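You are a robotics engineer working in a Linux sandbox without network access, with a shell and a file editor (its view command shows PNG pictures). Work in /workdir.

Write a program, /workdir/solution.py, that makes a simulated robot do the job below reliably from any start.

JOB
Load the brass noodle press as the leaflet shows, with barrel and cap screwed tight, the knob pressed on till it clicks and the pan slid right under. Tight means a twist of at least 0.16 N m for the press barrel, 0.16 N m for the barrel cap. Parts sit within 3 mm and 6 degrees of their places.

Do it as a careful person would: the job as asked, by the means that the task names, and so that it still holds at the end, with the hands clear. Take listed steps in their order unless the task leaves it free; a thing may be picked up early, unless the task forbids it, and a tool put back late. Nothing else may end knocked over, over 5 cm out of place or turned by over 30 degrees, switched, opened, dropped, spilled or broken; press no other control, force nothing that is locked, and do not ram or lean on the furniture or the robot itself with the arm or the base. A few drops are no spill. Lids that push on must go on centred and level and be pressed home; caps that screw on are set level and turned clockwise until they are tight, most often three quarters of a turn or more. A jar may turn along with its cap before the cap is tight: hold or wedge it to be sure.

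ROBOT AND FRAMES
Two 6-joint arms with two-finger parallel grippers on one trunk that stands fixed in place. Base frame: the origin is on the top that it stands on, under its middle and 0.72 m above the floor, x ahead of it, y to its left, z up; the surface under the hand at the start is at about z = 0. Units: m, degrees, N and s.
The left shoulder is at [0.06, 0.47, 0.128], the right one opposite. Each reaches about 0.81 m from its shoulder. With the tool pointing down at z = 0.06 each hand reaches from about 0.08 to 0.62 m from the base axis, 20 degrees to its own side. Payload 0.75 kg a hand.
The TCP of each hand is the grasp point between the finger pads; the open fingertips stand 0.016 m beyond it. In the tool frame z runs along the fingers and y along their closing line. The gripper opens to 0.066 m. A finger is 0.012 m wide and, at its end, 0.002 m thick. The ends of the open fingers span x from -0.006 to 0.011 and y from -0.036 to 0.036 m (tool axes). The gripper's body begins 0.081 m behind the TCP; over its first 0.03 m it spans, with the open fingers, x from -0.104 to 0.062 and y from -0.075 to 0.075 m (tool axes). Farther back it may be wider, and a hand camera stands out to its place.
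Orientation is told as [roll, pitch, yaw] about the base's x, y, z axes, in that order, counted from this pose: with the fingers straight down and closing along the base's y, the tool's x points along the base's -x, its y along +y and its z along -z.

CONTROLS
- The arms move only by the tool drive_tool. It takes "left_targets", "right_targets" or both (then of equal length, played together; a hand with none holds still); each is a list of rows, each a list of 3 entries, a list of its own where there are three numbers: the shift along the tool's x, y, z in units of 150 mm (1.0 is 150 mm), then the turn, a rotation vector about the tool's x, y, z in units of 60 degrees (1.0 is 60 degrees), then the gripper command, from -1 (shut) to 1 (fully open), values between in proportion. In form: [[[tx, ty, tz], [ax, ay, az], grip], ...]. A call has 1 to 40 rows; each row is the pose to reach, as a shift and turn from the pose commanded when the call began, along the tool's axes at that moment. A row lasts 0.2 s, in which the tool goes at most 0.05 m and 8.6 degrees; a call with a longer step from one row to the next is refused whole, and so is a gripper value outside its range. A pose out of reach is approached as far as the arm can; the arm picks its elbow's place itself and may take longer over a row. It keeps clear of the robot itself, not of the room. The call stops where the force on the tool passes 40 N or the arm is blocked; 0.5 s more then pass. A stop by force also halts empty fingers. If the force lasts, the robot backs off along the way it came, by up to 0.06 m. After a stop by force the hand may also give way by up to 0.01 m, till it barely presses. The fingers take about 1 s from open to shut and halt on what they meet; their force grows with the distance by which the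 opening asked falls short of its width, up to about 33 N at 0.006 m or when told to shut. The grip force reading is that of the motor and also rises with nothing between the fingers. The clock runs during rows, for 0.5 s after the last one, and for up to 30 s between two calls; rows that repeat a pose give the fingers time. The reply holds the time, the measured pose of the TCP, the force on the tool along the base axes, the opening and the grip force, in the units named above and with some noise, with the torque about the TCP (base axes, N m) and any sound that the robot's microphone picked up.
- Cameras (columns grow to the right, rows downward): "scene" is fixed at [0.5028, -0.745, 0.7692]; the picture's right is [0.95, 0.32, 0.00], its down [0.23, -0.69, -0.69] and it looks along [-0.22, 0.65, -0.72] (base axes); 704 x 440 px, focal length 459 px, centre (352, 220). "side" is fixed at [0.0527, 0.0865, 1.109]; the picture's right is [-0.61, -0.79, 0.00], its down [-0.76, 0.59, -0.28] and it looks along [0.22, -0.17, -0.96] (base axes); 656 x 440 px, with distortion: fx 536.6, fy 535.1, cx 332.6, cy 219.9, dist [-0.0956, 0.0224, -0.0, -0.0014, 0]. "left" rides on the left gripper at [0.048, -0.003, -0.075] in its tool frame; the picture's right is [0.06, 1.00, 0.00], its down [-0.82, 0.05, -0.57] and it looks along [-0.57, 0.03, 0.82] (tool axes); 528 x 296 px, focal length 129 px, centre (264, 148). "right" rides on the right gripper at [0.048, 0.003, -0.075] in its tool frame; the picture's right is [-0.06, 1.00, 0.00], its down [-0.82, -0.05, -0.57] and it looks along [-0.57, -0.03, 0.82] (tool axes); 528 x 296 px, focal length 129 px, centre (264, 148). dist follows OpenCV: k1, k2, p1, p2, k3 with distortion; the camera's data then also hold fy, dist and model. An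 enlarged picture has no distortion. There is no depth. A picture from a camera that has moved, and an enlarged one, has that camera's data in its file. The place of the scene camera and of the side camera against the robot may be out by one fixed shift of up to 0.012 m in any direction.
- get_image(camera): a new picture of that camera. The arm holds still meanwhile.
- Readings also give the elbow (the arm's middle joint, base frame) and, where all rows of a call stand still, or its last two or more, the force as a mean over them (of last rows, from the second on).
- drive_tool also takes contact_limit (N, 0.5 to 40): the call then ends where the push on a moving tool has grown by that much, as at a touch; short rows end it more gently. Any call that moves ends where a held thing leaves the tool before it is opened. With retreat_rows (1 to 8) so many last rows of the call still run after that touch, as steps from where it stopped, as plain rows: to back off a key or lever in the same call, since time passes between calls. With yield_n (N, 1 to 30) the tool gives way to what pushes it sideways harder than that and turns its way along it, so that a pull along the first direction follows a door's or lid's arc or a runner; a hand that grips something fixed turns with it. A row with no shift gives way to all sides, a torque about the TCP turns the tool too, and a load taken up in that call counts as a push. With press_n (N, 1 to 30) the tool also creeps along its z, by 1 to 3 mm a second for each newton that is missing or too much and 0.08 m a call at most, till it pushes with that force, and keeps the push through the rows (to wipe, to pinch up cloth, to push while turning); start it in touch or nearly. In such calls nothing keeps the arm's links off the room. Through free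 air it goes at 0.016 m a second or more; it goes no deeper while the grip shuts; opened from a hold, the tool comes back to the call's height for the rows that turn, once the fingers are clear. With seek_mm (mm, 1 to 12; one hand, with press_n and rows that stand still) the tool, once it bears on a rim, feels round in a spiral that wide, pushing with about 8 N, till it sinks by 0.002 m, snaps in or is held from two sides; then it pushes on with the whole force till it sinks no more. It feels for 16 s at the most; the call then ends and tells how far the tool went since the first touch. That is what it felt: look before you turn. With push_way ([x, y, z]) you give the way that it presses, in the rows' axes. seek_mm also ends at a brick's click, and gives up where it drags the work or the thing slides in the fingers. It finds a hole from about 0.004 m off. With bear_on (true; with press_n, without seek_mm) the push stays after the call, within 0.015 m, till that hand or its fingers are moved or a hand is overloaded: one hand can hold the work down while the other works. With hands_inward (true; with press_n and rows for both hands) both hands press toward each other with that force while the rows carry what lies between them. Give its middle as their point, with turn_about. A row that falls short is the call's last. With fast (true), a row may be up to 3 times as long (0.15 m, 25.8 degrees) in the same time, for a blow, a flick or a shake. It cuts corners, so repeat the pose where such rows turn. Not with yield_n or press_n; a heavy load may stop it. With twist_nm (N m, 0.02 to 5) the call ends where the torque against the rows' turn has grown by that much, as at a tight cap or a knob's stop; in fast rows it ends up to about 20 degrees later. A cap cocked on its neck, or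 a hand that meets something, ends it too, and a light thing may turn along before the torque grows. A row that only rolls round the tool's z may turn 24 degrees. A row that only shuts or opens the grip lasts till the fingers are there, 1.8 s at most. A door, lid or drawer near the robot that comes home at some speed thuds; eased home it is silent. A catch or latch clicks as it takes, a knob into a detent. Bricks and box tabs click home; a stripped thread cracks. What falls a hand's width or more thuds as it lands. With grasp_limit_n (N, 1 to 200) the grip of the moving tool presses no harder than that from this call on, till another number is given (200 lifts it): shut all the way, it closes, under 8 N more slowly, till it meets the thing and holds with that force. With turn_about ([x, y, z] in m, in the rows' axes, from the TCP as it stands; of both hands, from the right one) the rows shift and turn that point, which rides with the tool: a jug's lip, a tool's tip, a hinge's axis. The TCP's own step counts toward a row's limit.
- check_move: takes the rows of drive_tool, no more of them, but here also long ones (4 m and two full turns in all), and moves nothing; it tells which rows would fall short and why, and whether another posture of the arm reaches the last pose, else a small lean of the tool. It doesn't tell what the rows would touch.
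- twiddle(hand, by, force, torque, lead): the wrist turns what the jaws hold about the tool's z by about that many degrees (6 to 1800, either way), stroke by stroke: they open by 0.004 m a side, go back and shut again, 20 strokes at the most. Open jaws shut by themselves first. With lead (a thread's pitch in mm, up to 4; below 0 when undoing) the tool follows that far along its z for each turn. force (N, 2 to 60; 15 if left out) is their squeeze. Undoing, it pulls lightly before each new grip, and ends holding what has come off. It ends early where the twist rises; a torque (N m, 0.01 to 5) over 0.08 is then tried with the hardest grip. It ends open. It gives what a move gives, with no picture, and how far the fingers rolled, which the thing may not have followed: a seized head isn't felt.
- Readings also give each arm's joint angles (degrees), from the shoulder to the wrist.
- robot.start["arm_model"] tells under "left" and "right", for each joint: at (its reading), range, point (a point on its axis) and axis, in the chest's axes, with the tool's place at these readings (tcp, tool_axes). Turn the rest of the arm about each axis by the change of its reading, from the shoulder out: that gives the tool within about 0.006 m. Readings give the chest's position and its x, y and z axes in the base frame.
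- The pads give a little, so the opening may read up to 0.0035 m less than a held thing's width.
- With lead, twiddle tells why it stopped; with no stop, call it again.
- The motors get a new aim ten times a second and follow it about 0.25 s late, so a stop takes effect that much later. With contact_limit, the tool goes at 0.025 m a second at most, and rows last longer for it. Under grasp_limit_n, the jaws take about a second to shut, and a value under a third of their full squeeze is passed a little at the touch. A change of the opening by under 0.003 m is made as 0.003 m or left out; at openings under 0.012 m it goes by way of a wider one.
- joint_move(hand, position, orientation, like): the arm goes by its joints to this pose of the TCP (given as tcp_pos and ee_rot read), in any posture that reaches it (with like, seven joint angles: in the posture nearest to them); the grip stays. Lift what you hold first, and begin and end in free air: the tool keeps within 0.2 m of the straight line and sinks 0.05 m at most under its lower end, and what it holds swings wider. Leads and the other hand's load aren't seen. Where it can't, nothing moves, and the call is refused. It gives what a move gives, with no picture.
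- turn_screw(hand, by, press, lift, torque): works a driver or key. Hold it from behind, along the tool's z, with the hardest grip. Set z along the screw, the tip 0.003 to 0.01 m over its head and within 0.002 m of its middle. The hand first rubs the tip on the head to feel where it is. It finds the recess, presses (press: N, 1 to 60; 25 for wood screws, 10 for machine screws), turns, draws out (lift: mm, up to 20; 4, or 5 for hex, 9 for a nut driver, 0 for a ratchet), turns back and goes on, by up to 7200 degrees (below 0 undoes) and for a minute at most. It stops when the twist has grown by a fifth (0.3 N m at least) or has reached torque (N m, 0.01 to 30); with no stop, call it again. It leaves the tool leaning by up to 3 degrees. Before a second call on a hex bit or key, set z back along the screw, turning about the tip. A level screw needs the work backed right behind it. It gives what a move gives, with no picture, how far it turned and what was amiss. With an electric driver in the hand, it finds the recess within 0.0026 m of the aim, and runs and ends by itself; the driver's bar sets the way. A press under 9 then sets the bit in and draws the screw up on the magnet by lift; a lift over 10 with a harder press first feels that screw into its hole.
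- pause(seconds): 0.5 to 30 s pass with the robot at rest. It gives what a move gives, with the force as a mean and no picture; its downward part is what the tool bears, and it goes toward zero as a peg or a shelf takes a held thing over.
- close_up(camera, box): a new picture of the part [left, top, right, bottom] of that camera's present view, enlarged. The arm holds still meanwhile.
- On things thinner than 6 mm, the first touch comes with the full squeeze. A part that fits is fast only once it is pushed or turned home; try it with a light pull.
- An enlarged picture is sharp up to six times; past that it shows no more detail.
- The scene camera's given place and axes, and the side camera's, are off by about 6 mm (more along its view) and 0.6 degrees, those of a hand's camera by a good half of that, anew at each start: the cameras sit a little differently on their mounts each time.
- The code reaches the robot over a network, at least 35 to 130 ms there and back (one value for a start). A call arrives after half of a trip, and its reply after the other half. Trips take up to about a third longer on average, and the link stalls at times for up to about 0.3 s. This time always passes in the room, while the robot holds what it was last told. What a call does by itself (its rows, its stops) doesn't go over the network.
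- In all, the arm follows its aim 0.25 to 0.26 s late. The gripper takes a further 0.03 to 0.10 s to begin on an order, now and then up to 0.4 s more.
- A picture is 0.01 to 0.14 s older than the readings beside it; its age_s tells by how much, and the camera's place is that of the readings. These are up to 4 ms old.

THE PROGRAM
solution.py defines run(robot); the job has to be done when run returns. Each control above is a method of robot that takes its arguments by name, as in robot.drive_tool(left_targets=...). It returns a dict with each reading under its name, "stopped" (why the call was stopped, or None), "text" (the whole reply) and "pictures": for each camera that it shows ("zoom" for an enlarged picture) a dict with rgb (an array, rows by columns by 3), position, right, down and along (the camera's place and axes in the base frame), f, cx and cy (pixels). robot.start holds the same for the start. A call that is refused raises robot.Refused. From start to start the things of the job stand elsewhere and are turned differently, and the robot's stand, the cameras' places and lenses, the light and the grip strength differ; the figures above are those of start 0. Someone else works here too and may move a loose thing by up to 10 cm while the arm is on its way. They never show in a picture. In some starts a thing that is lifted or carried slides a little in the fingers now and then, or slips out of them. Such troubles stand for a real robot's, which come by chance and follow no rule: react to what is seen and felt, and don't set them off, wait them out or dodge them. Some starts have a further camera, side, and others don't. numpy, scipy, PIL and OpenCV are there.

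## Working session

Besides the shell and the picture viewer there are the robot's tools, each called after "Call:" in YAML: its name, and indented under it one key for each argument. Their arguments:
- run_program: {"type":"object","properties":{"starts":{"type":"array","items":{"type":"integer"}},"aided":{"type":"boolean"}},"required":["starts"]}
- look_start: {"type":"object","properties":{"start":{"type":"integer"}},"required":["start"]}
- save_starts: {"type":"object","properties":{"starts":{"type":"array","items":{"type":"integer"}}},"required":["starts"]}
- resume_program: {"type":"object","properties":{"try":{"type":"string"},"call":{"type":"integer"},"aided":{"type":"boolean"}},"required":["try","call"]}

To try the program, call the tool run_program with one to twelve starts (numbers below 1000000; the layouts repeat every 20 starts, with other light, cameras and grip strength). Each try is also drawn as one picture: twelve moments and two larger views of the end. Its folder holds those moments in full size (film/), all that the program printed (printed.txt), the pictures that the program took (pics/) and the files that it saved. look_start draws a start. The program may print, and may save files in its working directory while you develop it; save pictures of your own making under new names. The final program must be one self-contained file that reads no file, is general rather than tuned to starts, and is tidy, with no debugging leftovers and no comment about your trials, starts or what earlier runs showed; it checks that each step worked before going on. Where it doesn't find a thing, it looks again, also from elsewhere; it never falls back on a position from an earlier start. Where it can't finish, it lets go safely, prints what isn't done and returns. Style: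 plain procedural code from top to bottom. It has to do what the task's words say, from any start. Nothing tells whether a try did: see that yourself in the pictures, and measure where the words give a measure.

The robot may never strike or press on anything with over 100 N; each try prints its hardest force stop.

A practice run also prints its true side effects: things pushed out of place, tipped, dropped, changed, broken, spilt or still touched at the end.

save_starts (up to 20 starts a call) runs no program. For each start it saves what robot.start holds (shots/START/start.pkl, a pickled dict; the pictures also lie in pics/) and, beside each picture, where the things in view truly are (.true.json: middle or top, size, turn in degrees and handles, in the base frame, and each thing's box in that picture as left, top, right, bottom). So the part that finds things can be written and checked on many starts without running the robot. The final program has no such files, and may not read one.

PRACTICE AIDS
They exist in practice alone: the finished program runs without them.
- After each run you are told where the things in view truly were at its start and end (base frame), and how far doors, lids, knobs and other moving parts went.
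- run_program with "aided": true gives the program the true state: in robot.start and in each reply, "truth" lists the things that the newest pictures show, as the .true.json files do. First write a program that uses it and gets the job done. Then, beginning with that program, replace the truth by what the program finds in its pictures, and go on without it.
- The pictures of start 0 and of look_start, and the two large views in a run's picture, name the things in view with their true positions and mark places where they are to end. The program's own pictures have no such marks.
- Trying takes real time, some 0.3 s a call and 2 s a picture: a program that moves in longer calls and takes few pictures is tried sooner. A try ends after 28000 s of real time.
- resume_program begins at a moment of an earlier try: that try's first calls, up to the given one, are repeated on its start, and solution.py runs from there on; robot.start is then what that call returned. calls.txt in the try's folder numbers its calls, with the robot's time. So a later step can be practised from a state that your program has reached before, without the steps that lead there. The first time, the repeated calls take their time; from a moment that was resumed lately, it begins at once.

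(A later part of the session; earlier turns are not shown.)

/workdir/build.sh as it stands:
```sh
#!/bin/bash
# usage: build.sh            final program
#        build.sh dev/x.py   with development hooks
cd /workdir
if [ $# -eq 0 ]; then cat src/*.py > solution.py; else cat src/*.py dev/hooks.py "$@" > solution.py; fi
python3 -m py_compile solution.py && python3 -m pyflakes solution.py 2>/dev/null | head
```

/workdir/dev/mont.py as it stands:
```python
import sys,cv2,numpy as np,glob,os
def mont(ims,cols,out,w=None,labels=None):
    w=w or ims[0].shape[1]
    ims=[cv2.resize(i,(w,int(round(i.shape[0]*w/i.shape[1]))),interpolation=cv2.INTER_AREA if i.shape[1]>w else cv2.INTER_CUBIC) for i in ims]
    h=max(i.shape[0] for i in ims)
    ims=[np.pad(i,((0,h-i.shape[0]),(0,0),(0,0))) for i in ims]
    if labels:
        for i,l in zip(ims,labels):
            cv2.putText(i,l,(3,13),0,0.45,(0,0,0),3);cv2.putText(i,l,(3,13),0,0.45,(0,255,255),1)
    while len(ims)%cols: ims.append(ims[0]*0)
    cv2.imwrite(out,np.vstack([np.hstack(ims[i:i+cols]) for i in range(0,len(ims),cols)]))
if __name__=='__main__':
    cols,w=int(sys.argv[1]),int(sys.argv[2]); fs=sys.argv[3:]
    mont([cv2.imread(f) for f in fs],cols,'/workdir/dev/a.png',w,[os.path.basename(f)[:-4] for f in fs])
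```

View /workdir/dev/a.png

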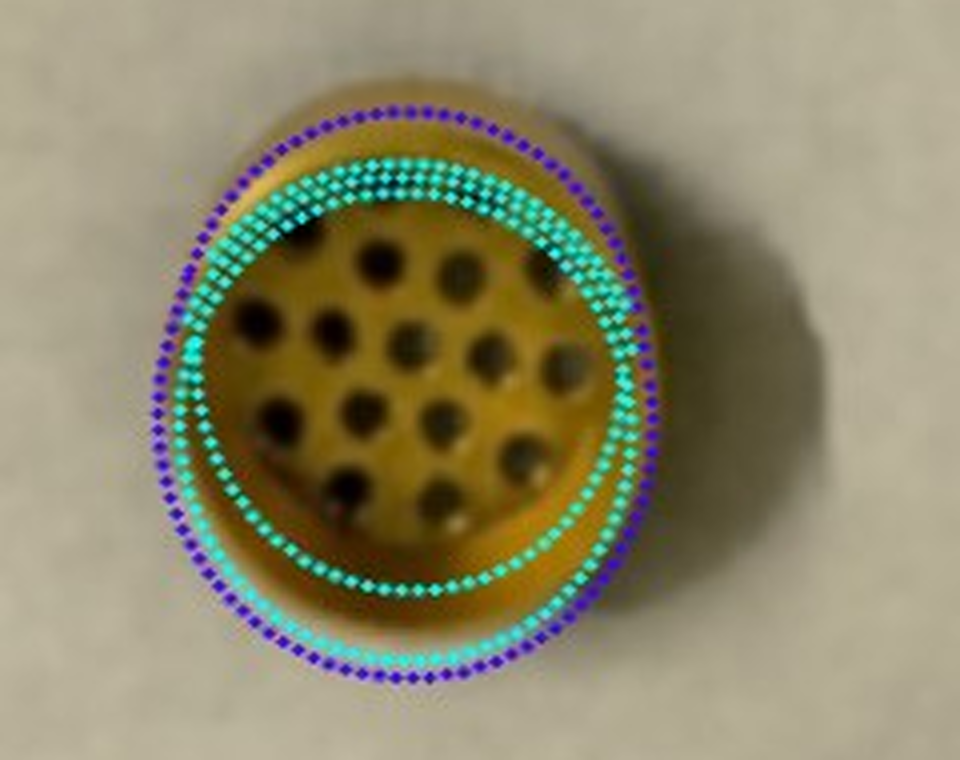

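Call:
run_program:
  starts: [1000,1001,1002,1003,1004,1005,1006,1007,1008,1009,1010,1011]
  aided: false

```text
start 1000: the program ran to its end; ended at 861 s after 865 calls; force stops 0; side effects: none; picture: runs/055_start1000/film.png
truly, at the start (base frame, m): die cup middle [0.118, -0.005, 0.009], turned 62.0 degrees; pandan dough middle [0.218, 0.289, 0.023], turned 11.0 degrees; piston middle [0.164, -0.271, 0.044], turned 170.0 degrees; catch pan middle [0.469, -0.33, 0.02], turned 157.0 degrees; press barrel middle [0.478, 0.2, 0.026], turned 30.0 degrees; barrel cap middle [0.316, -0.121, 0.009], turned -36.0 degrees; push knob middle [0.478, -0.156, 0.016], turned -50.0 degrees; flat dough saucer middle [0.29, 0.35, 0.003], turned -90.0 degrees; leaflet middle [0.681, 0.077, 0.133], turned -86.0 degrees
truly, at the end (base frame, m): die cup middle [0.38, 0.05, 0.099], turned 77.0 degrees; pandan dough middle [0.38, 0.05, 0.116], turned 2.0 degrees; piston middle [0.38, 0.05, 0.182], turned -131.0 degrees; catch pan middle [0.352, 0.05, 0.034], turned -90.0 degrees; press barrel middle [0.38, 0.05, 0.13], turned 61.0 degrees; barrel cap middle [0.38, 0.05, 0.169], turned 2.0 degrees; push knob middle [0.38, 0.05, 0.23], turned 8.0 degrees; flat dough saucer middle [0.29, 0.35, 0.003], turned -90.0 degrees
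Setback: the die cup is not where it was.
The press is loaded.

start 1001: the program ran to its end; ended at 879 s after 854 calls; force stops 0; side effects: none; picture: runs/055_start1001/film.png
truly, at the start (base frame, m): die cup middle [0.184, 0.201, 0.009], turned 157.0 degrees; pandan dough middle [0.039, -0.082, 0.023], turned -102.0 degrees; piston middle [0.124, 0.083, 0.044], turned 42.0 degrees; catch pan middle [0.332, -0.373, 0.02], turned 180.0 degrees; press barrel middle [0.311, 0.057, 0.026], turned 93.0 degrees; barrel cap middle [0.024, -0.2, 0.009], turned 178.0 degrees; push knob middle [0.14, -0.241, 0.016], turned 57.0 degrees; leaflet middle [0.479, -0.051, 0.133], turned -87.0 degrees; flat dough saucer middle [0.09, 0.25, 0.003], turned -90.0 degrees; colander middle [0.47, 0.39, 0.063], turned -82.0 degrees
truly, at the end (base frame, m): die cup middle [0.18, -0.05, 0.099], turned 148.0 degrees; pandan dough middle [0.18, -0.05, 0.116], turned -102.0 degrees; piston middle [0.18, -0.05, 0.182], turned 39.0 degrees; catch pan middle [0.151, -0.052, 0.034], turned -89.0 degrees; press barrel middle [0.18, -0.05, 0.13], turned 74.0 degrees; barrel cap middle [0.18, -0.05, 0.169], turned 160.0 degrees; push knob middle [0.18, -0.05, 0.23], turned 64.0 degrees; colander middle [0.47, 0.39, 0.063], turned -82.0 degrees; flat dough saucer middle [0.09, 0.25, 0.003], turned -90.0 degrees
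The press is loaded.

start 1002: the program ran to its end; ended at 809 s after 796 calls; force stops 0; side effects: none; picture: runs/055_start1002/film.png
truly, at the start (base frame, m): die cup middle [0.16, 0.015, 0.009], turned -82.0 degrees; pandan dough middle [0.336, 0.281, 0.023], turned 105.0 degrees; piston middle [0.132, -0.195, 0.044], turned 1.0 degrees; catch pan middle [0.414, -0.344, 0.02], turned 8.0 degrees; press barrel middle [0.321, 0.177, 0.026], turned 78.0 degrees; barrel cap middle [0.217, -0.149, 0.009], turned -159.0 degrees; push knob middle [0.334, -0.193, 0.016], turned 24.0 degrees; leaflet middle [0.565, 0.0, 0.133], turned -91.0 degrees; flat dough saucer middle [0.24, 0.3, 0.003], turned -90.0 degrees
truly, at the end (base frame, m): die cup middle [0.33, 0.0, 0.099], turned -98.0 degrees; pandan dough middle [0.329, 0.0, 0.116], turned 87.0 degrees; piston middle [0.33, 0.0, 0.182], turned -14.0 degrees; catch pan middle [0.302, 0.001, 0.034], turned -90.0 degrees; press barrel middle [0.33, 0.0, 0.13], turned 90.0 degrees; barrel cap middle [0.33, 0.0, 0.169], turned 178.0 degrees; push knob middle [0.33, 0.0, 0.23], turned 16.0 degrees; flat dough saucer middle [0.24, 0.3, 0.003], turned -90.0 degrees
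The press is loaded.

start 1003: the program ran to its end; ended at 825 s after 795 calls; force stops 0; side effects: none; picture: runs/055_start1003/film.png
truly, at the start (base frame, m): die cup middle [0.442, 0.081, 0.009], turned -133.0 degrees; pandan dough middle [0.412, 0.388, 0.023], turned 63.0 degrees; piston middle [0.196, -0.21, 0.044], turned -25.0 degrees; catch pan middle [0.347, -0.259, 0.02], turned -134.0 degrees; press barrel middle [0.333, 0.259, 0.026], turned 15.0 degrees; barrel cap middle [0.321, -0.034, 0.009], turned -140.0 degrees; push knob middle [0.125, -0.097, 0.016], turned 167.0 degrees; leaflet middle [0.634, 0.059, 0.133], turned -90.0 degrees; flat dough saucer middle [0.24, 0.4, 0.003], turned -90.0 degrees
truly, at the end (base frame, m): die cup middle [0.33, 0.1, 0.099], turned -152.0 degrees; pandan dough middle [0.329, 0.099, 0.116], turned 13.0 degrees; piston middle [0.33, 0.1, 0.182], turned -11.0 degrees; catch pan middle [0.302, 0.101, 0.034], turned -90.0 degrees; press barrel middle [0.33, 0.1, 0.13], turned 104.0 degrees; barrel cap middle [0.33, 0.1, 0.169], turned -78.0 degrees; push knob middle [0.33, 0.1, 0.23], turned -172.0 degrees; flat dough saucer middle [0.24, 0.4, 0.003], turned -90.0 degrees
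The press is loaded.

start 1004: the program ran to its end; ended at 1068 s after 1070 calls; force stops 0; side effects: none; picture: runs/055_start1004/film.png
truly, at the start (base frame, m): die cup middle [0.128, 0.111, 0.009], turned -25.0 degrees; pandan dough middle [0.195, 0.1, 0.023], turned 5.0 degrees; piston middle [0.514, -0.098, 0.044], turned 40.0 degrees; catch pan middle [0.251, -0.366, 0.02], turned -145.0 degrees; press barrel middle [0.386, 0.138, 0.026], turned -136.0 degrees; barrel cap middle [0.199, -0.111, 0.009], turned 91.0 degrees; push knob middle [0.265, -0.158, 0.016], turned 174.0 degrees; flat dough saucer middle [0.29, 0.25, 0.003], turned -90.0 degrees; leaflet middle [0.686, -0.034, 0.133], turned -92.0 degrees
truly, at the end (base frame, m): die cup middle [0.38, -0.049, 0.099], turned -103.0 degrees; pandan dough middle [0.38, -0.049, 0.116], turned -27.0 degrees; piston middle [0.38, -0.05, 0.182], turned 68.0 degrees; catch pan middle [0.352, -0.05, 0.034], turned -90.0 degrees; press barrel middle [0.38, -0.05, 0.13], turned 73.0 degrees; barrel cap middle [0.38, -0.05, 0.169], turned 13.0 degrees; push knob middle [0.38, -0.05, 0.23], turned 177.0 degrees; flat dough saucer middle [0.29, 0.25, 0.003], turned -90.0 degrees
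Setback: the die cup is not where it was.
Setback: the die cup does not go into its place.
Setback: no hand can take the die cup from where it is.
Setback: no hand can take the die cup from where it is.
Setback: the die cup is not where it was.
The press is loaded.

start 1005: the program ran to its end; ended at 842 s after 838 calls; force stops 0; side effects: none; picture: runs/055_start1005/film.png
truly, at the start (base frame, m): die cup middle [0.144, 0.06, 0.009], turned 175.0 degrees; pandan dough middle [0.186, 0.117, 0.023], turned -20.0 degrees; piston middle [0.43, -0.194, 0.044], turned 68.0 degrees; catch pan middle [0.392, -0.352, 0.02], turned 32.0 degrees; press barrel middle [0.411, 0.234, 0.026], turned -74.0 degrees; barrel cap middle [0.321, -0.197, 0.009], turned 7.0 degrees; push knob middle [0.081, -0.124, 0.016], turned -8.0 degrees; flat dough saucer middle [0.24, 0.3, 0.003], turned -90.0 degrees; leaflet middle [0.6, 0.001, 0.133], turned -88.0 degrees
truly, at the end (base frame, m): die cup middle [0.33, 0.0, 0.099], turned 156.0 degrees; pandan dough middle [0.331, 0.0, 0.116], turned -14.0 degrees; piston middle [0.33, 0.0, 0.182], turned 79.0 degrees; catch pan middle [0.301, 0.0, 0.034], turned -91.0 degrees; press barrel middle [0.33, 0.0, 0.13], turned 119.0 degrees; barrel cap middle [0.33, 0.0, 0.169], turned 20.0 degrees; push knob middle [0.33, 0.0, 0.23], turned 15.0 degrees; flat dough saucer middle [0.24, 0.3, 0.003], turned -90.0 degrees
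Setback: the cap is not where it was.
The press is loaded.

start 1006: the program ran to its end; ended at 1077 s after 1031 calls; force stops 1, the hardest at 40 N; side effects: none; picture: runs/055_start1006/film.png
truly, at the start (base frame, m): die cup middle [0.166, -0.054, 0.009], turned -27.0 degrees; pandan dough middle [0.324, 0.391, 0.023], turned 179.0 degrees; piston middle [0.39, 0.116, 0.044], turned 139.0 degrees; catch pan middle [0.367, -0.282, 0.02], turned -136.0 degrees; press barrel middle [0.434, 0.204, 0.026], turned -18.0 degrees; barrel cap middle [0.403, -0.126, 0.009], turned 92.0 degrees; push knob middle [0.098, -0.246, 0.016], turned 90.0 degrees; flat dough saucer middle [0.24, 0.3, 0.003], turned -90.0 degrees; leaflet middle [0.621, 0.03, 0.133], turned -83.0 degrees
truly, at the end (base frame, m): die cup middle [0.33, 0.001, 0.099], turned -48.0 degrees; pandan dough middle [0.331, 0.001, 0.116], turned 136.0 degrees; piston middle [0.33, 0.0, 0.182], turned 132.0 degrees; catch pan middle [0.302, 0.0, 0.034], turned -90.0 degrees; press barrel middle [0.33, 0.0, 0.13], turned 146.0 degrees; barrel cap middle [0.33, 0.0, 0.169], turned 93.0 degrees; push knob middle [0.33, 0.0, 0.23], turned -8.0 degrees; flat dough saucer middle [0.24, 0.3, 0.003], turned -90.0 degrees
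Setback: the die cup is not where it was.
Setback: the piston slipped out of the fingers.
Setback: the knob did not click.
The press is loaded.

start 1007: the program ran to its end; ended at 777 s after 801 calls; force stops 0; side effects: none; picture: runs/055_start1007/film.png
truly, at the start (base frame, m): die cup middle [0.148, -0.151, 0.009], turned -125.0 degrees; pandan dough middle [0.24, 0.078, 0.023], turned 64.0 degrees; piston middle [0.175, -0.064, 0.044], turned -32.0 degrees; catch pan middle [0.446, -0.434, 0.02], turned -23.0 degrees; press barrel middle [0.408, 0.14, 0.026], turned 132.0 degrees; barrel cap middle [0.258, -0.203, 0.009], turned -67.0 degrees; push knob middle [0.27, -0.327, 0.016], turned -129.0 degrees; leaflet middle [0.615, -0.054, 0.133], turned -94.0 degrees; flat dough saucer middle [0.24, 0.25, 0.003], turned -90.0 degrees
truly, at the end (base frame, m): die cup middle [0.33, -0.05, 0.099], turned -146.0 degrees; pandan dough middle [0.33, -0.051, 0.116], turned 19.0 degrees; piston middle [0.331, -0.05, 0.182], turned -45.0 degrees; catch pan middle [0.302, -0.05, 0.034], turned -90.0 degrees; press barrel middle [0.33, -0.05, 0.13], turned 60.0 degrees; barrel cap middle [0.33, -0.05, 0.169], turned -68.0 degrees; push knob middle [0.331, -0.05, 0.23], turned -117.0 degrees; flat dough saucer middle [0.24, 0.25, 0.003], turned -90.0 degrees
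The press is loaded.

start 1008: the program ran to its end; ended at 809 s after 844 calls; force stops 0; side effects: none; picture: runs/055_start1008/film.png
truly, at the start (base frame, m): die cup middle [0.063, 0.248, 0.009], turned 101.0 degrees; pandan dough middle [0.346, 0.215, 0.023], turned -84.0 degrees; piston middle [0.39, -0.18, 0.044], turned 87.0 degrees; catch pan middle [0.337, -0.306, 0.02], turned -25.0 degrees; press barrel middle [0.283, 0.259, 0.026], turned 92.0 degrees; barrel cap middle [0.122, -0.202, 0.009], turned -41.0 degrees; push knob middle [0.226, -0.369, 0.016], turned -4.0 degrees; leaflet middle [0.563, -0.106, 0.133], turned -98.0 degrees; flat dough saucer middle [0.19, 0.25, 0.003], turned -90.0 degrees; colander middle [0.57, 0.39, 0.063], turned -82.0 degrees
truly, at the end (base frame, m): die cup middle [0.279, -0.05, 0.099], turned -154.0 degrees; pandan dough middle [0.279, -0.05, 0.116], turned -105.0 degrees; piston middle [0.281, -0.05, 0.182], turned 106.0 degrees; catch pan middle [0.252, -0.05, 0.034], turned -90.0 degrees; press barrel middle [0.28, -0.05, 0.13], turned 91.0 degrees; barrel cap middle [0.28, -0.05, 0.169], turned -71.0 degrees; push knob middle [0.281, -0.05, 0.23], turned 131.0 degrees; flat dough saucer middle [0.19, 0.25, 0.003], turned -90.0 degrees; colander middle [0.57, 0.39, 0.063], turned -82.0 degrees
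The press is loaded.

start 1009: the program ran to its end; ended at 835 s after 841 calls; force stops 0; side effects: none; picture: runs/055_start1009/film.png
truly, at the start (base frame, m): die cup middle [0.124, -0.11, 0.009], turned 120.0 degrees; pandan dough middle [0.383, 0.336, 0.029], turned 82.0 degrees; piston middle [0.04, -0.147, 0.044], turned 20.0 degrees; catch pan middle [0.307, -0.44, 0.02], turned 91.0 degrees; press barrel middle [0.257, 0.136, 0.026], turned -174.0 degrees; barrel cap middle [0.307, -0.217, 0.009], turned -93.0 degrees; push knob middle [0.186, -0.364, 0.016], turned 63.0 degrees; flat dough saucer middle [0.362, 0.305, 0.003], turned -86.0 degrees; colander middle [0.62, 0.39, 0.063], turned -82.0 degrees
truly, at the end (base frame, m): die cup middle [0.33, -0.05, 0.099], turned 82.0 degrees; pandan dough middle [0.33, -0.051, 0.116], turned 45.0 degrees; piston middle [0.33, -0.05, 0.182], turned -16.0 degrees; catch pan middle [0.302, -0.05, 0.034], turned -90.0 degrees; press barrel middle [0.33, -0.05, 0.13], turned 39.0 degrees; barrel cap middle [0.33, -0.05, 0.169], turned -78.0 degrees; push knob middle [0.33, -0.05, 0.23], turned -148.0 degrees; flat dough saucer middle [0.362, 0.305, 0.003], turned -85.0 degrees
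Setback: the pan slipped out of the fingers.
The press is loaded.

start 1010: the program ran to its end; ended at 891 s after 828 calls; force stops 0; side effects: none; picture: runs/055_start1010/film.png
truly, at the start (base frame, m): die cup middle [0.322, 0.357, 0.009], turned -109.0 degrees; pandan dough middle [0.254, 0.376, 0.015], turned -33.0 degrees; piston middle [0.206, -0.057, 0.044], turned 68.0 degrees; catch pan middle [0.561, -0.31, 0.02], turned 169.0 degrees; press barrel middle [0.193, 0.128, 0.026], turned 121.0 degrees; barrel cap middle [0.183, -0.144, 0.009], turned -17.0 degrees; push knob middle [0.309, -0.302, 0.016], turned 52.0 degrees; leaflet middle [0.511, 0.022, 0.133], turned -94.0 degrees; flat dough saucer middle [0.215, 0.303, 0.003], turned -75.0 degrees
truly, at the end (base frame, m): die cup middle [0.33, 0.0, 0.099], turned -142.0 degrees; pandan dough middle [0.33, 0.0, 0.116], turned -90.0 degrees; piston middle [0.331, 0.0, 0.182], turned 66.0 degrees; catch pan middle [0.302, -0.001, 0.034], turned -90.0 degrees; press barrel middle [0.33, 0.0, 0.13], turned 105.0 degrees; barrel cap middle [0.33, 0.0, 0.169], turned -18.0 degrees; push knob middle [0.331, 0.0, 0.23], turned 113.0 degrees; flat dough saucer middle [0.215, 0.303, 0.003], turned -75.0 degrees
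The press is loaded.

start 1011: the program ran to its end; ended at 875 s after 873 calls; force stops 0; side effects: none; picture: runs/055_start1011/film.png
truly, at the start (base frame, m): die cup middle [0.263, 0.108, 0.009], turned 34.0 degrees; pandan dough middle [0.413, 0.262, 0.023], turned 166.0 degrees; piston middle [0.349, -0.257, 0.044], turned 146.0 degrees; catch pan middle [0.321, -0.377, 0.02], turned -96.0 degrees; press barrel middle [0.465, -0.008, 0.026], turned 35.0 degrees; barrel cap middle [0.219, -0.166, 0.009], turned 133.0 degrees; push knob middle [0.07, -0.186, 0.016], turned 109.0 degrees; flat dough saucer middle [0.24, 0.25, 0.003], turned -90.0 degrees; leaflet middle [0.633, -0.035, 0.133], turned -90.0 degrees
truly, at the end (base frame, m): die cup middle [0.33, -0.05, 0.099], turned 42.0 degrees; pandan dough middle [0.33, -0.05, 0.116], turned 117.0 degrees; piston middle [0.33, -0.05, 0.182], turned 165.0 degrees; catch pan middle [0.301, -0.05, 0.034], turned -91.0 degrees; press barrel middle [0.33, -0.05, 0.13], turned 141.0 degrees; barrel cap middle [0.33, -0.05, 0.169], turned 133.0 degrees; push knob middle [0.33, -0.05, 0.23], turned 83.0 degrees; flat dough saucer middle [0.24, 0.25, 0.003], turned -90.0 degrees
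Setback: the dough is not where it was.
The press is loaded.
```

View /workdir/runs/055_start1004/film.png

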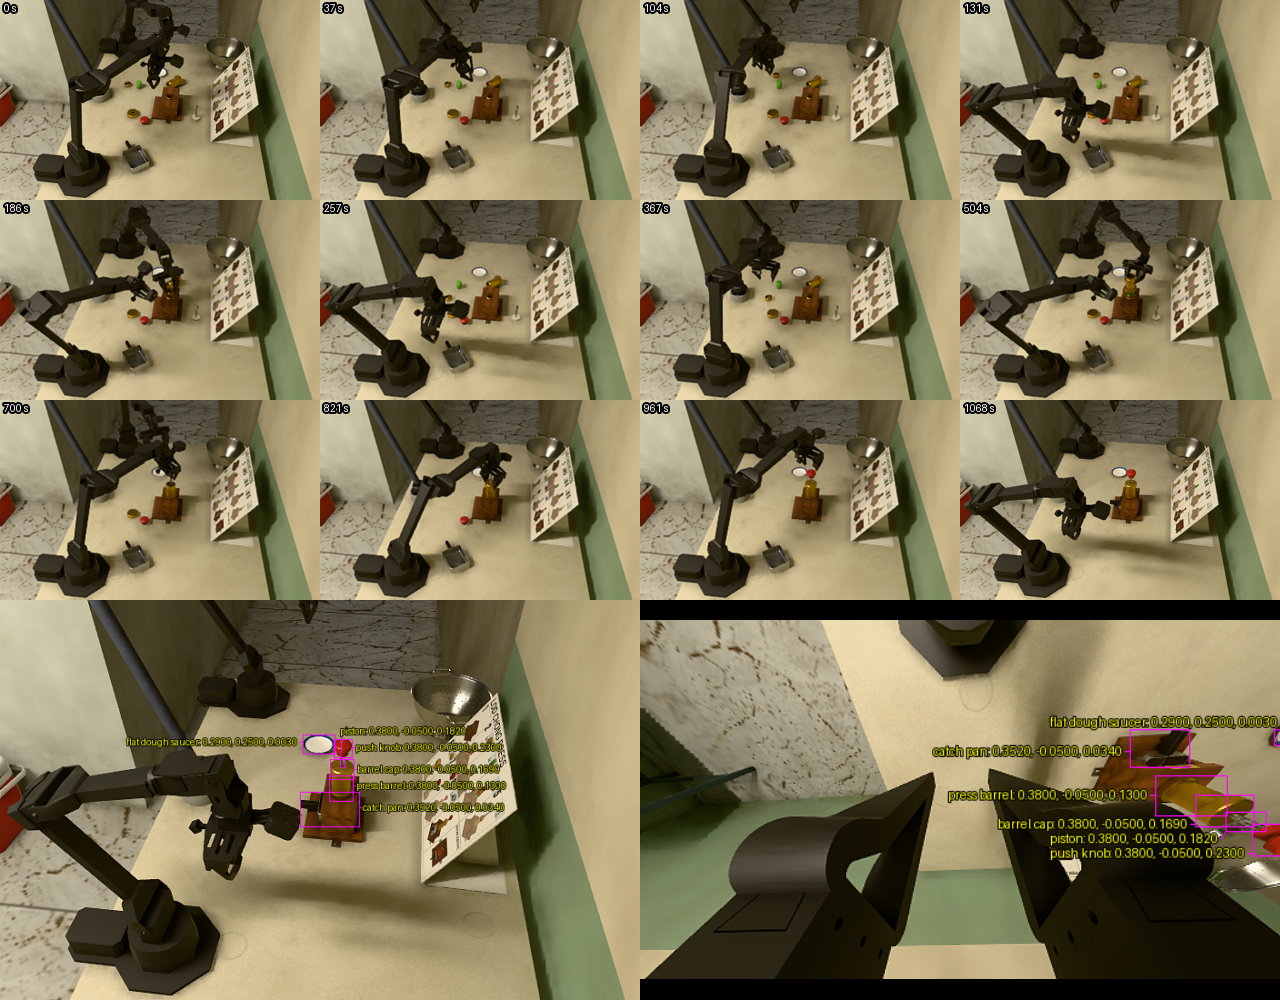

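View /workdir/runs/055_start1006/film.png

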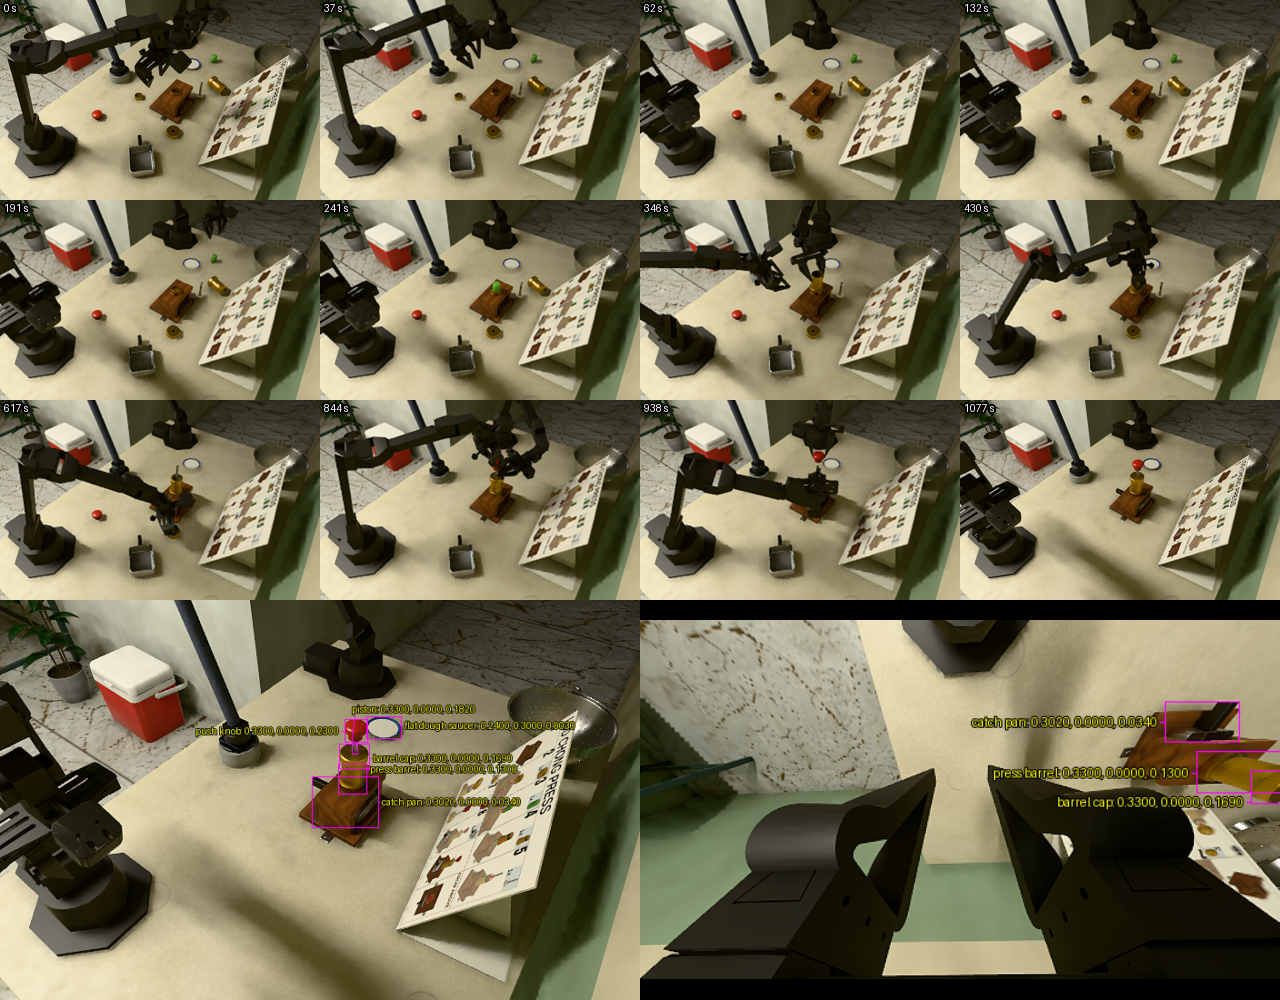

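```bash
cd /workdir; cp solution.py dev/solution_055.py; rm -rf dev/src_055; cp -r src dev/src_055; cat dev/pics.py; head -c 1500 runs/055_start1006/calls.txt; grep -n -i -E "stop|snap|click|thud|crack" runs/055_start1006/calls.txt | head -20; df -h /workdir | tail -1
```

```text
import sys,os
sys.path.insert(0,'/workdir/dev')
import glob
d=glob.glob('/workdir/runs/'+sys.argv[1]+'*')[0]; a,b=int(sys.argv[2]),int(sys.argv[3])
fs=sorted(glob.glob(d+'/pics/*_zoom.png'),key=lambda f:int(os.path.basename(f).split('_')[0]))
calls=[int(l.split()[0]) for l in open(d+'/calls.txt') if 'close_up' in l]
sel=[f for c,f in zip(calls,fs) if a<=c<=b]; print([c for c in calls if a<=c<=b])
os.system('python3 /workdir/dev/mont.py %s %s '%(sys.argv[4] if len(sys.argv)>4 else 3,sys.argv[5] if len(sys.argv)>5 else 520)+' '.join(sel))
1 0.8 s joint_move
2 3.6 s drive_tool
3 4.3 s joint_move
4 7.3 s drive_tool
5 7.4 s close_up
6 7.7 s close_up
7 7.9 s close_up
8 11.2 s drive_tool
9 11.2 s close_up
10 14.4 s drive_tool
11 14.5 s close_up
12 17.3 s drive_tool
13 17.4 s close_up
14 19.9 s drive_tool
15 20.0 s close_up
16 22.5 s drive_tool
17 22.6 s close_up
18 26.1 s drive_tool
19 26.1 s close_up
20 29.2 s drive_tool
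21 29.3 s close_up
22 31.9 s drive_tool
23 32.0 s close_up
24 34.8 s drive_tool
25 34.8 s close_up
26 37.3 s drive_tool
27 37.3 s close_up
28 40.2 s drive_tool
29 40.2 s close_up
30 43.9 s drive_tool
31 43.9 s close_up
32 44.1 s close_up
33 44.3 s close_up
34 44.4 s close_up
35 44.5 s close_up
36 44.6 s close_up
37 44.7 s close_up
38 44.8 s close_up
39 47.9 s drive_tool
40 48.0 s close_up
41 48.1 s close_up
42 49.7 s drive_tool
43 49.7 s close_up
44 49.8 s close_up
45 53.4 s drive_tool
46 56.8 s drive_tool
47 56.8 s close_up
48 56.9 s close_up
49 58.5 s drive_tool
50 58.6 s close_up
51 58.6 s close_up
52 62.2 s drive_tool
53 96.0 s drive_tool
54 96.0 s close_up
55 97.5 s drive_tool
56 97.5 s close_up
57 98.5 s drive_tool
58 99.3 s drive_tool
59 100.0 s drive_tool
60 100.8 s drive_tool
61 101.6 s drive_tool
62 101.6 s close_up
63 102.8 s drive_tool
64 103.8 s drive_tool
65 105.8 s drive_tool
66 106.5 s joint_move
67 110.3 s drive_tool
68 110.4 s close_up
69 110.5 s close_up
70 110.6 s close_up
71 110.7 s close_up
72 110.7 s close_up
73 110.8 s close_up
74 113.4 s drive_tool
75 113.5 s close_up
76 1/dev/vda        252G  7.6G   74G  10% /
```

```bash
cd /workdir && awk '{printf "%s:%s:%s ",$1,int($2),substr($4,1,1)}' runs/055_start1004/calls.txt | cut -c1-3600; python3 dev/pics.py 055_start1004 85 200 6 320
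```

```text
1:0:j 2:4:d 3:4:j 4:7:d 5:8:c 6:8:c 7:8:c 8:12:d 9:12:c 10:14:d 11:14:c 12:16:d 13:16:c 14:19:d 15:19:c 16:22:d 17:22:c 18:26:d 19:26:c 20:29:d 21:29:c 22:31:d 23:31:c 24:34:d 25:34:c 26:37:d 27:37:c 28:40:d 29:40:c 30:43:d 31:43:c 32:43:c 33:44:c 34:44:c 35:44:c 36:44:c 37:44:c 38:44:c 39:47:d 40:47:c 41:47:c 42:49:d 43:49:c 44:49:c 45:53:d 46:56:d 47:56:c 48:56:c 49:58:d 50:58:c 51:58:c 52:62:d 53:97:d 54:97:c 55:99:d 56:99:c 57:100:d 58:101:d 59:103:d 60:104:j 61:109:d 62:109:c 63:109:c 64:109:c 65:110:c 66:110:c 67:110:c 68:112:d 69:112:c 70:113:c 71:116:d 72:116:c 73:116:c 74:120:d 75:123:d 76:123:c 77:123:c 78:126:d 79:126:c 80:127:c 81:131:d 82:141:d 83:141:c 84:144:d 85:144:c 86:145:d 87:146:d 88:147:d 89:148:d 90:148:c 91:149:d 92:149:d 93:150:d 94:151:d 95:151:c 96:152:d 97:153:d 98:154:d 99:154:d 100:156:d 101:158:d 102:158:c 103:162:d 104:165:d 105:165:c 106:165:c 107:165:c 108:165:c 109:167:d 110:168:d 111:169:d 112:169:d 113:170:d 114:171:d 115:171:c 116:171:c 117:171:c 118:171:c 119:173:d 120:174:d 121:175:d 122:176:d 123:176:d 124:177:d 125:178:d 126:179:d 127:180:d 128:180:c 129:180:c 130:180:c 131:180:c 132:183:d 133:183:c 134:183:c 135:183:c 136:183:c 137:185:d 138:186:d 139:186:d 140:187:d 141:187:c 142:187:c 143:188:c 144:188:c 145:189:d 146:190:d 147:191:d 148:192:d 149:192:d 150:193:d 151:193:c 152:193:c 153:193:c 154:193:c 155:196:d 156:196:c 157:196:c 158:196:c 159:196:c 160:199:d 161:200:d 162:200:d 163:201:d 164:202:d 165:202:c 166:202:c 167:202:c 168:202:c 169:204:d 170:205:d 171:206:d 172:207:d 173:207:d 174:208:d 175:208:c 176:208:c 177:208:c 178:208:c 179:211:d 180:211:c 181:211:c 182:212:c 183:212:c 184:214:d 185:214:d 186:215:d 187:215:c 188:215:c 189:215:c 190:215:c 191:218:d 192:218:d 193:219:d 194:220:d 195:221:d 196:222:d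 197:223:d 198:223:d 199:224:d 200:224:c 201:224:c 202:224:c 203:225:c 204:227:d 205:228:d 206:229:d 207:231:d 208:232:j 209:233:d 210:235:d 211:236:j 212:239:d 213:242:d 214:242:c 215:244:d 216:244:d 217:245:d 218:246:d 219:247:d 220:248:d 221:248:d 222:249:d 223:251:d 224:252:d 225:257:d 226:257:c 227:257:c 228:257:c 229:257:c 230:257:c 231:257:c 232:258:d 233:259:c 234:259:c 235:261:d 236:261:c 237:261:c 238:265:d 239:266:d 240:267:c 241:267:c 242:269:d 243:269:c 244:269:c 245:273:d 246:278:c 247:278:c 248:278:c 249:279:c 250:279:c 251:279:c 252:282:d 253:282:c 254:282:c 255:284:d 256:284:c 257:284:c 258:287:d 259:291:d 260:291:c 261:291:c 262:292:d 263:292:c 264:292:c 265:296:d 266:301:c 267:301:c 268:302:c 269:302:c 270:302:c 271:302:c 272:305:d 273:305:c 274:305:c 275:308:d 276:308:c 277:308:c 278:312:d 279:315:d 280:315:c 281:315:c 282:319:d 283:319:c 284:319:c 285:323:d 286:332:d 287:332:c 288:333:d 289:334:d 290:337:d 291:338:j 292:340:d 293:341:c 294:341:c 295:341:c 296:341:c 297:341:c 298:341:c 299:342:d 300:342:c 301:342:c 302:345:d 303:345:c 304:345:c 305:348:d 306:350:d 307:350:c 308:350:c 309:353:d 310:353:c 311:353:c 312:356:d 313:366:d 314:366:c 315:368:d 316:368:c 317:369:d 318:370:d 319:370:d 320:371:d 321:371:c 322:372:d 323:373:d 324:374:d 325:375:d 326:375:c 327:375:d 328:376:d 329:377:d 330:378:d 331:379:d 332:381:d 333:381:c 334:384:d 335:387:d 336:388:c 337:388:c 338:388:c 339:388:c 340:389:d 341:390:d 342:391:d 343:392:d 344:392:c 345:392:c 346:392:c 347:392:c 348:393:d 349:394:d 350:395:d 351:396:d 352:397:d 353:397:d 354:398:d 355:399:d 356:399:c 357:399:c 358:399:c 359:399:c 360:402:d 361:403:d 362:403:c 363:404:c 364:404:c 365:404:c 366:408:d 367:412:d 368:419:d 369:419:c 370:421:d 371:421:c 372:422:d 373:422:d 374:423:d 375:424:d 376:424:c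 377:425:d 3
[85, 90, 95, 102, 105, 106, 107, 108, 115, 116, 117, 118, 128, 129, 130, 131, 133, 134, 135, 136, 141, 142, 143, 144, 151, 152, 153, 154, 156, 157, 158, 159, 165, 166, 167, 168, 175, 176, 177, 178, 180, 181, 182, 183, 187, 188, 189, 190, 200]
```

View /workdir/dev/a.png

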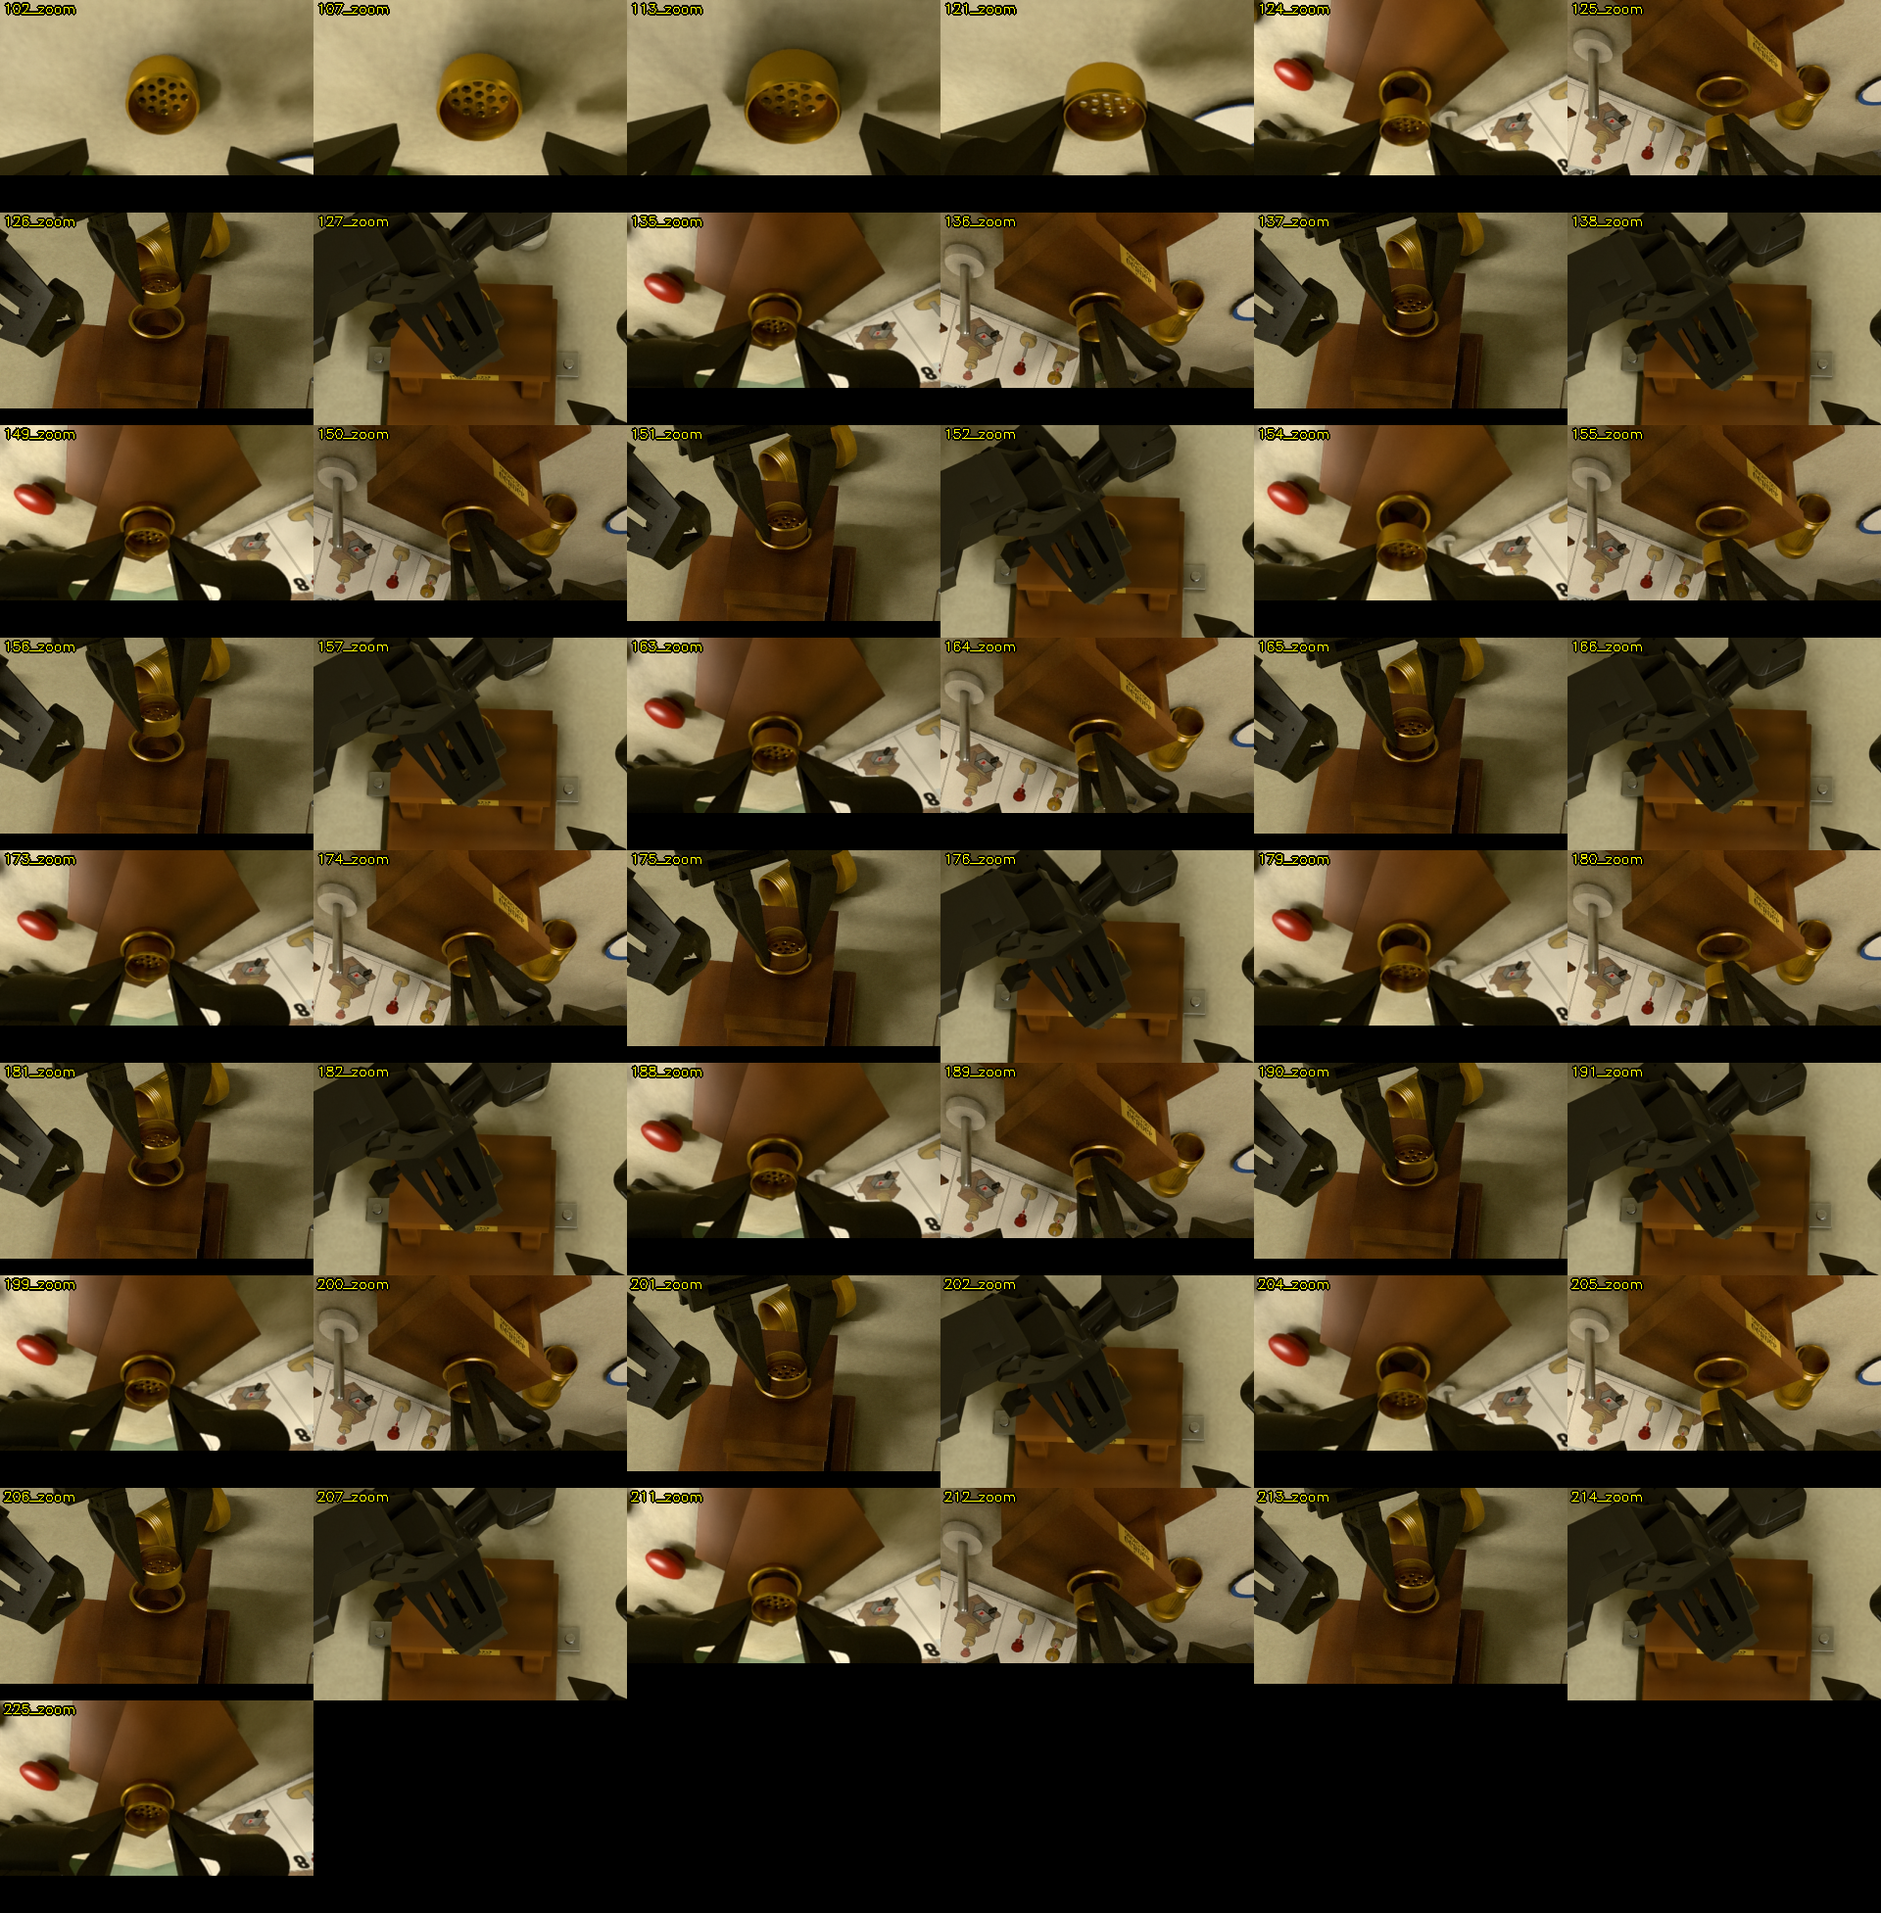

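```bash
cd /workdir && ./build.sh dev/dbg.py dev/whole.py
```

```text
(no output)
```

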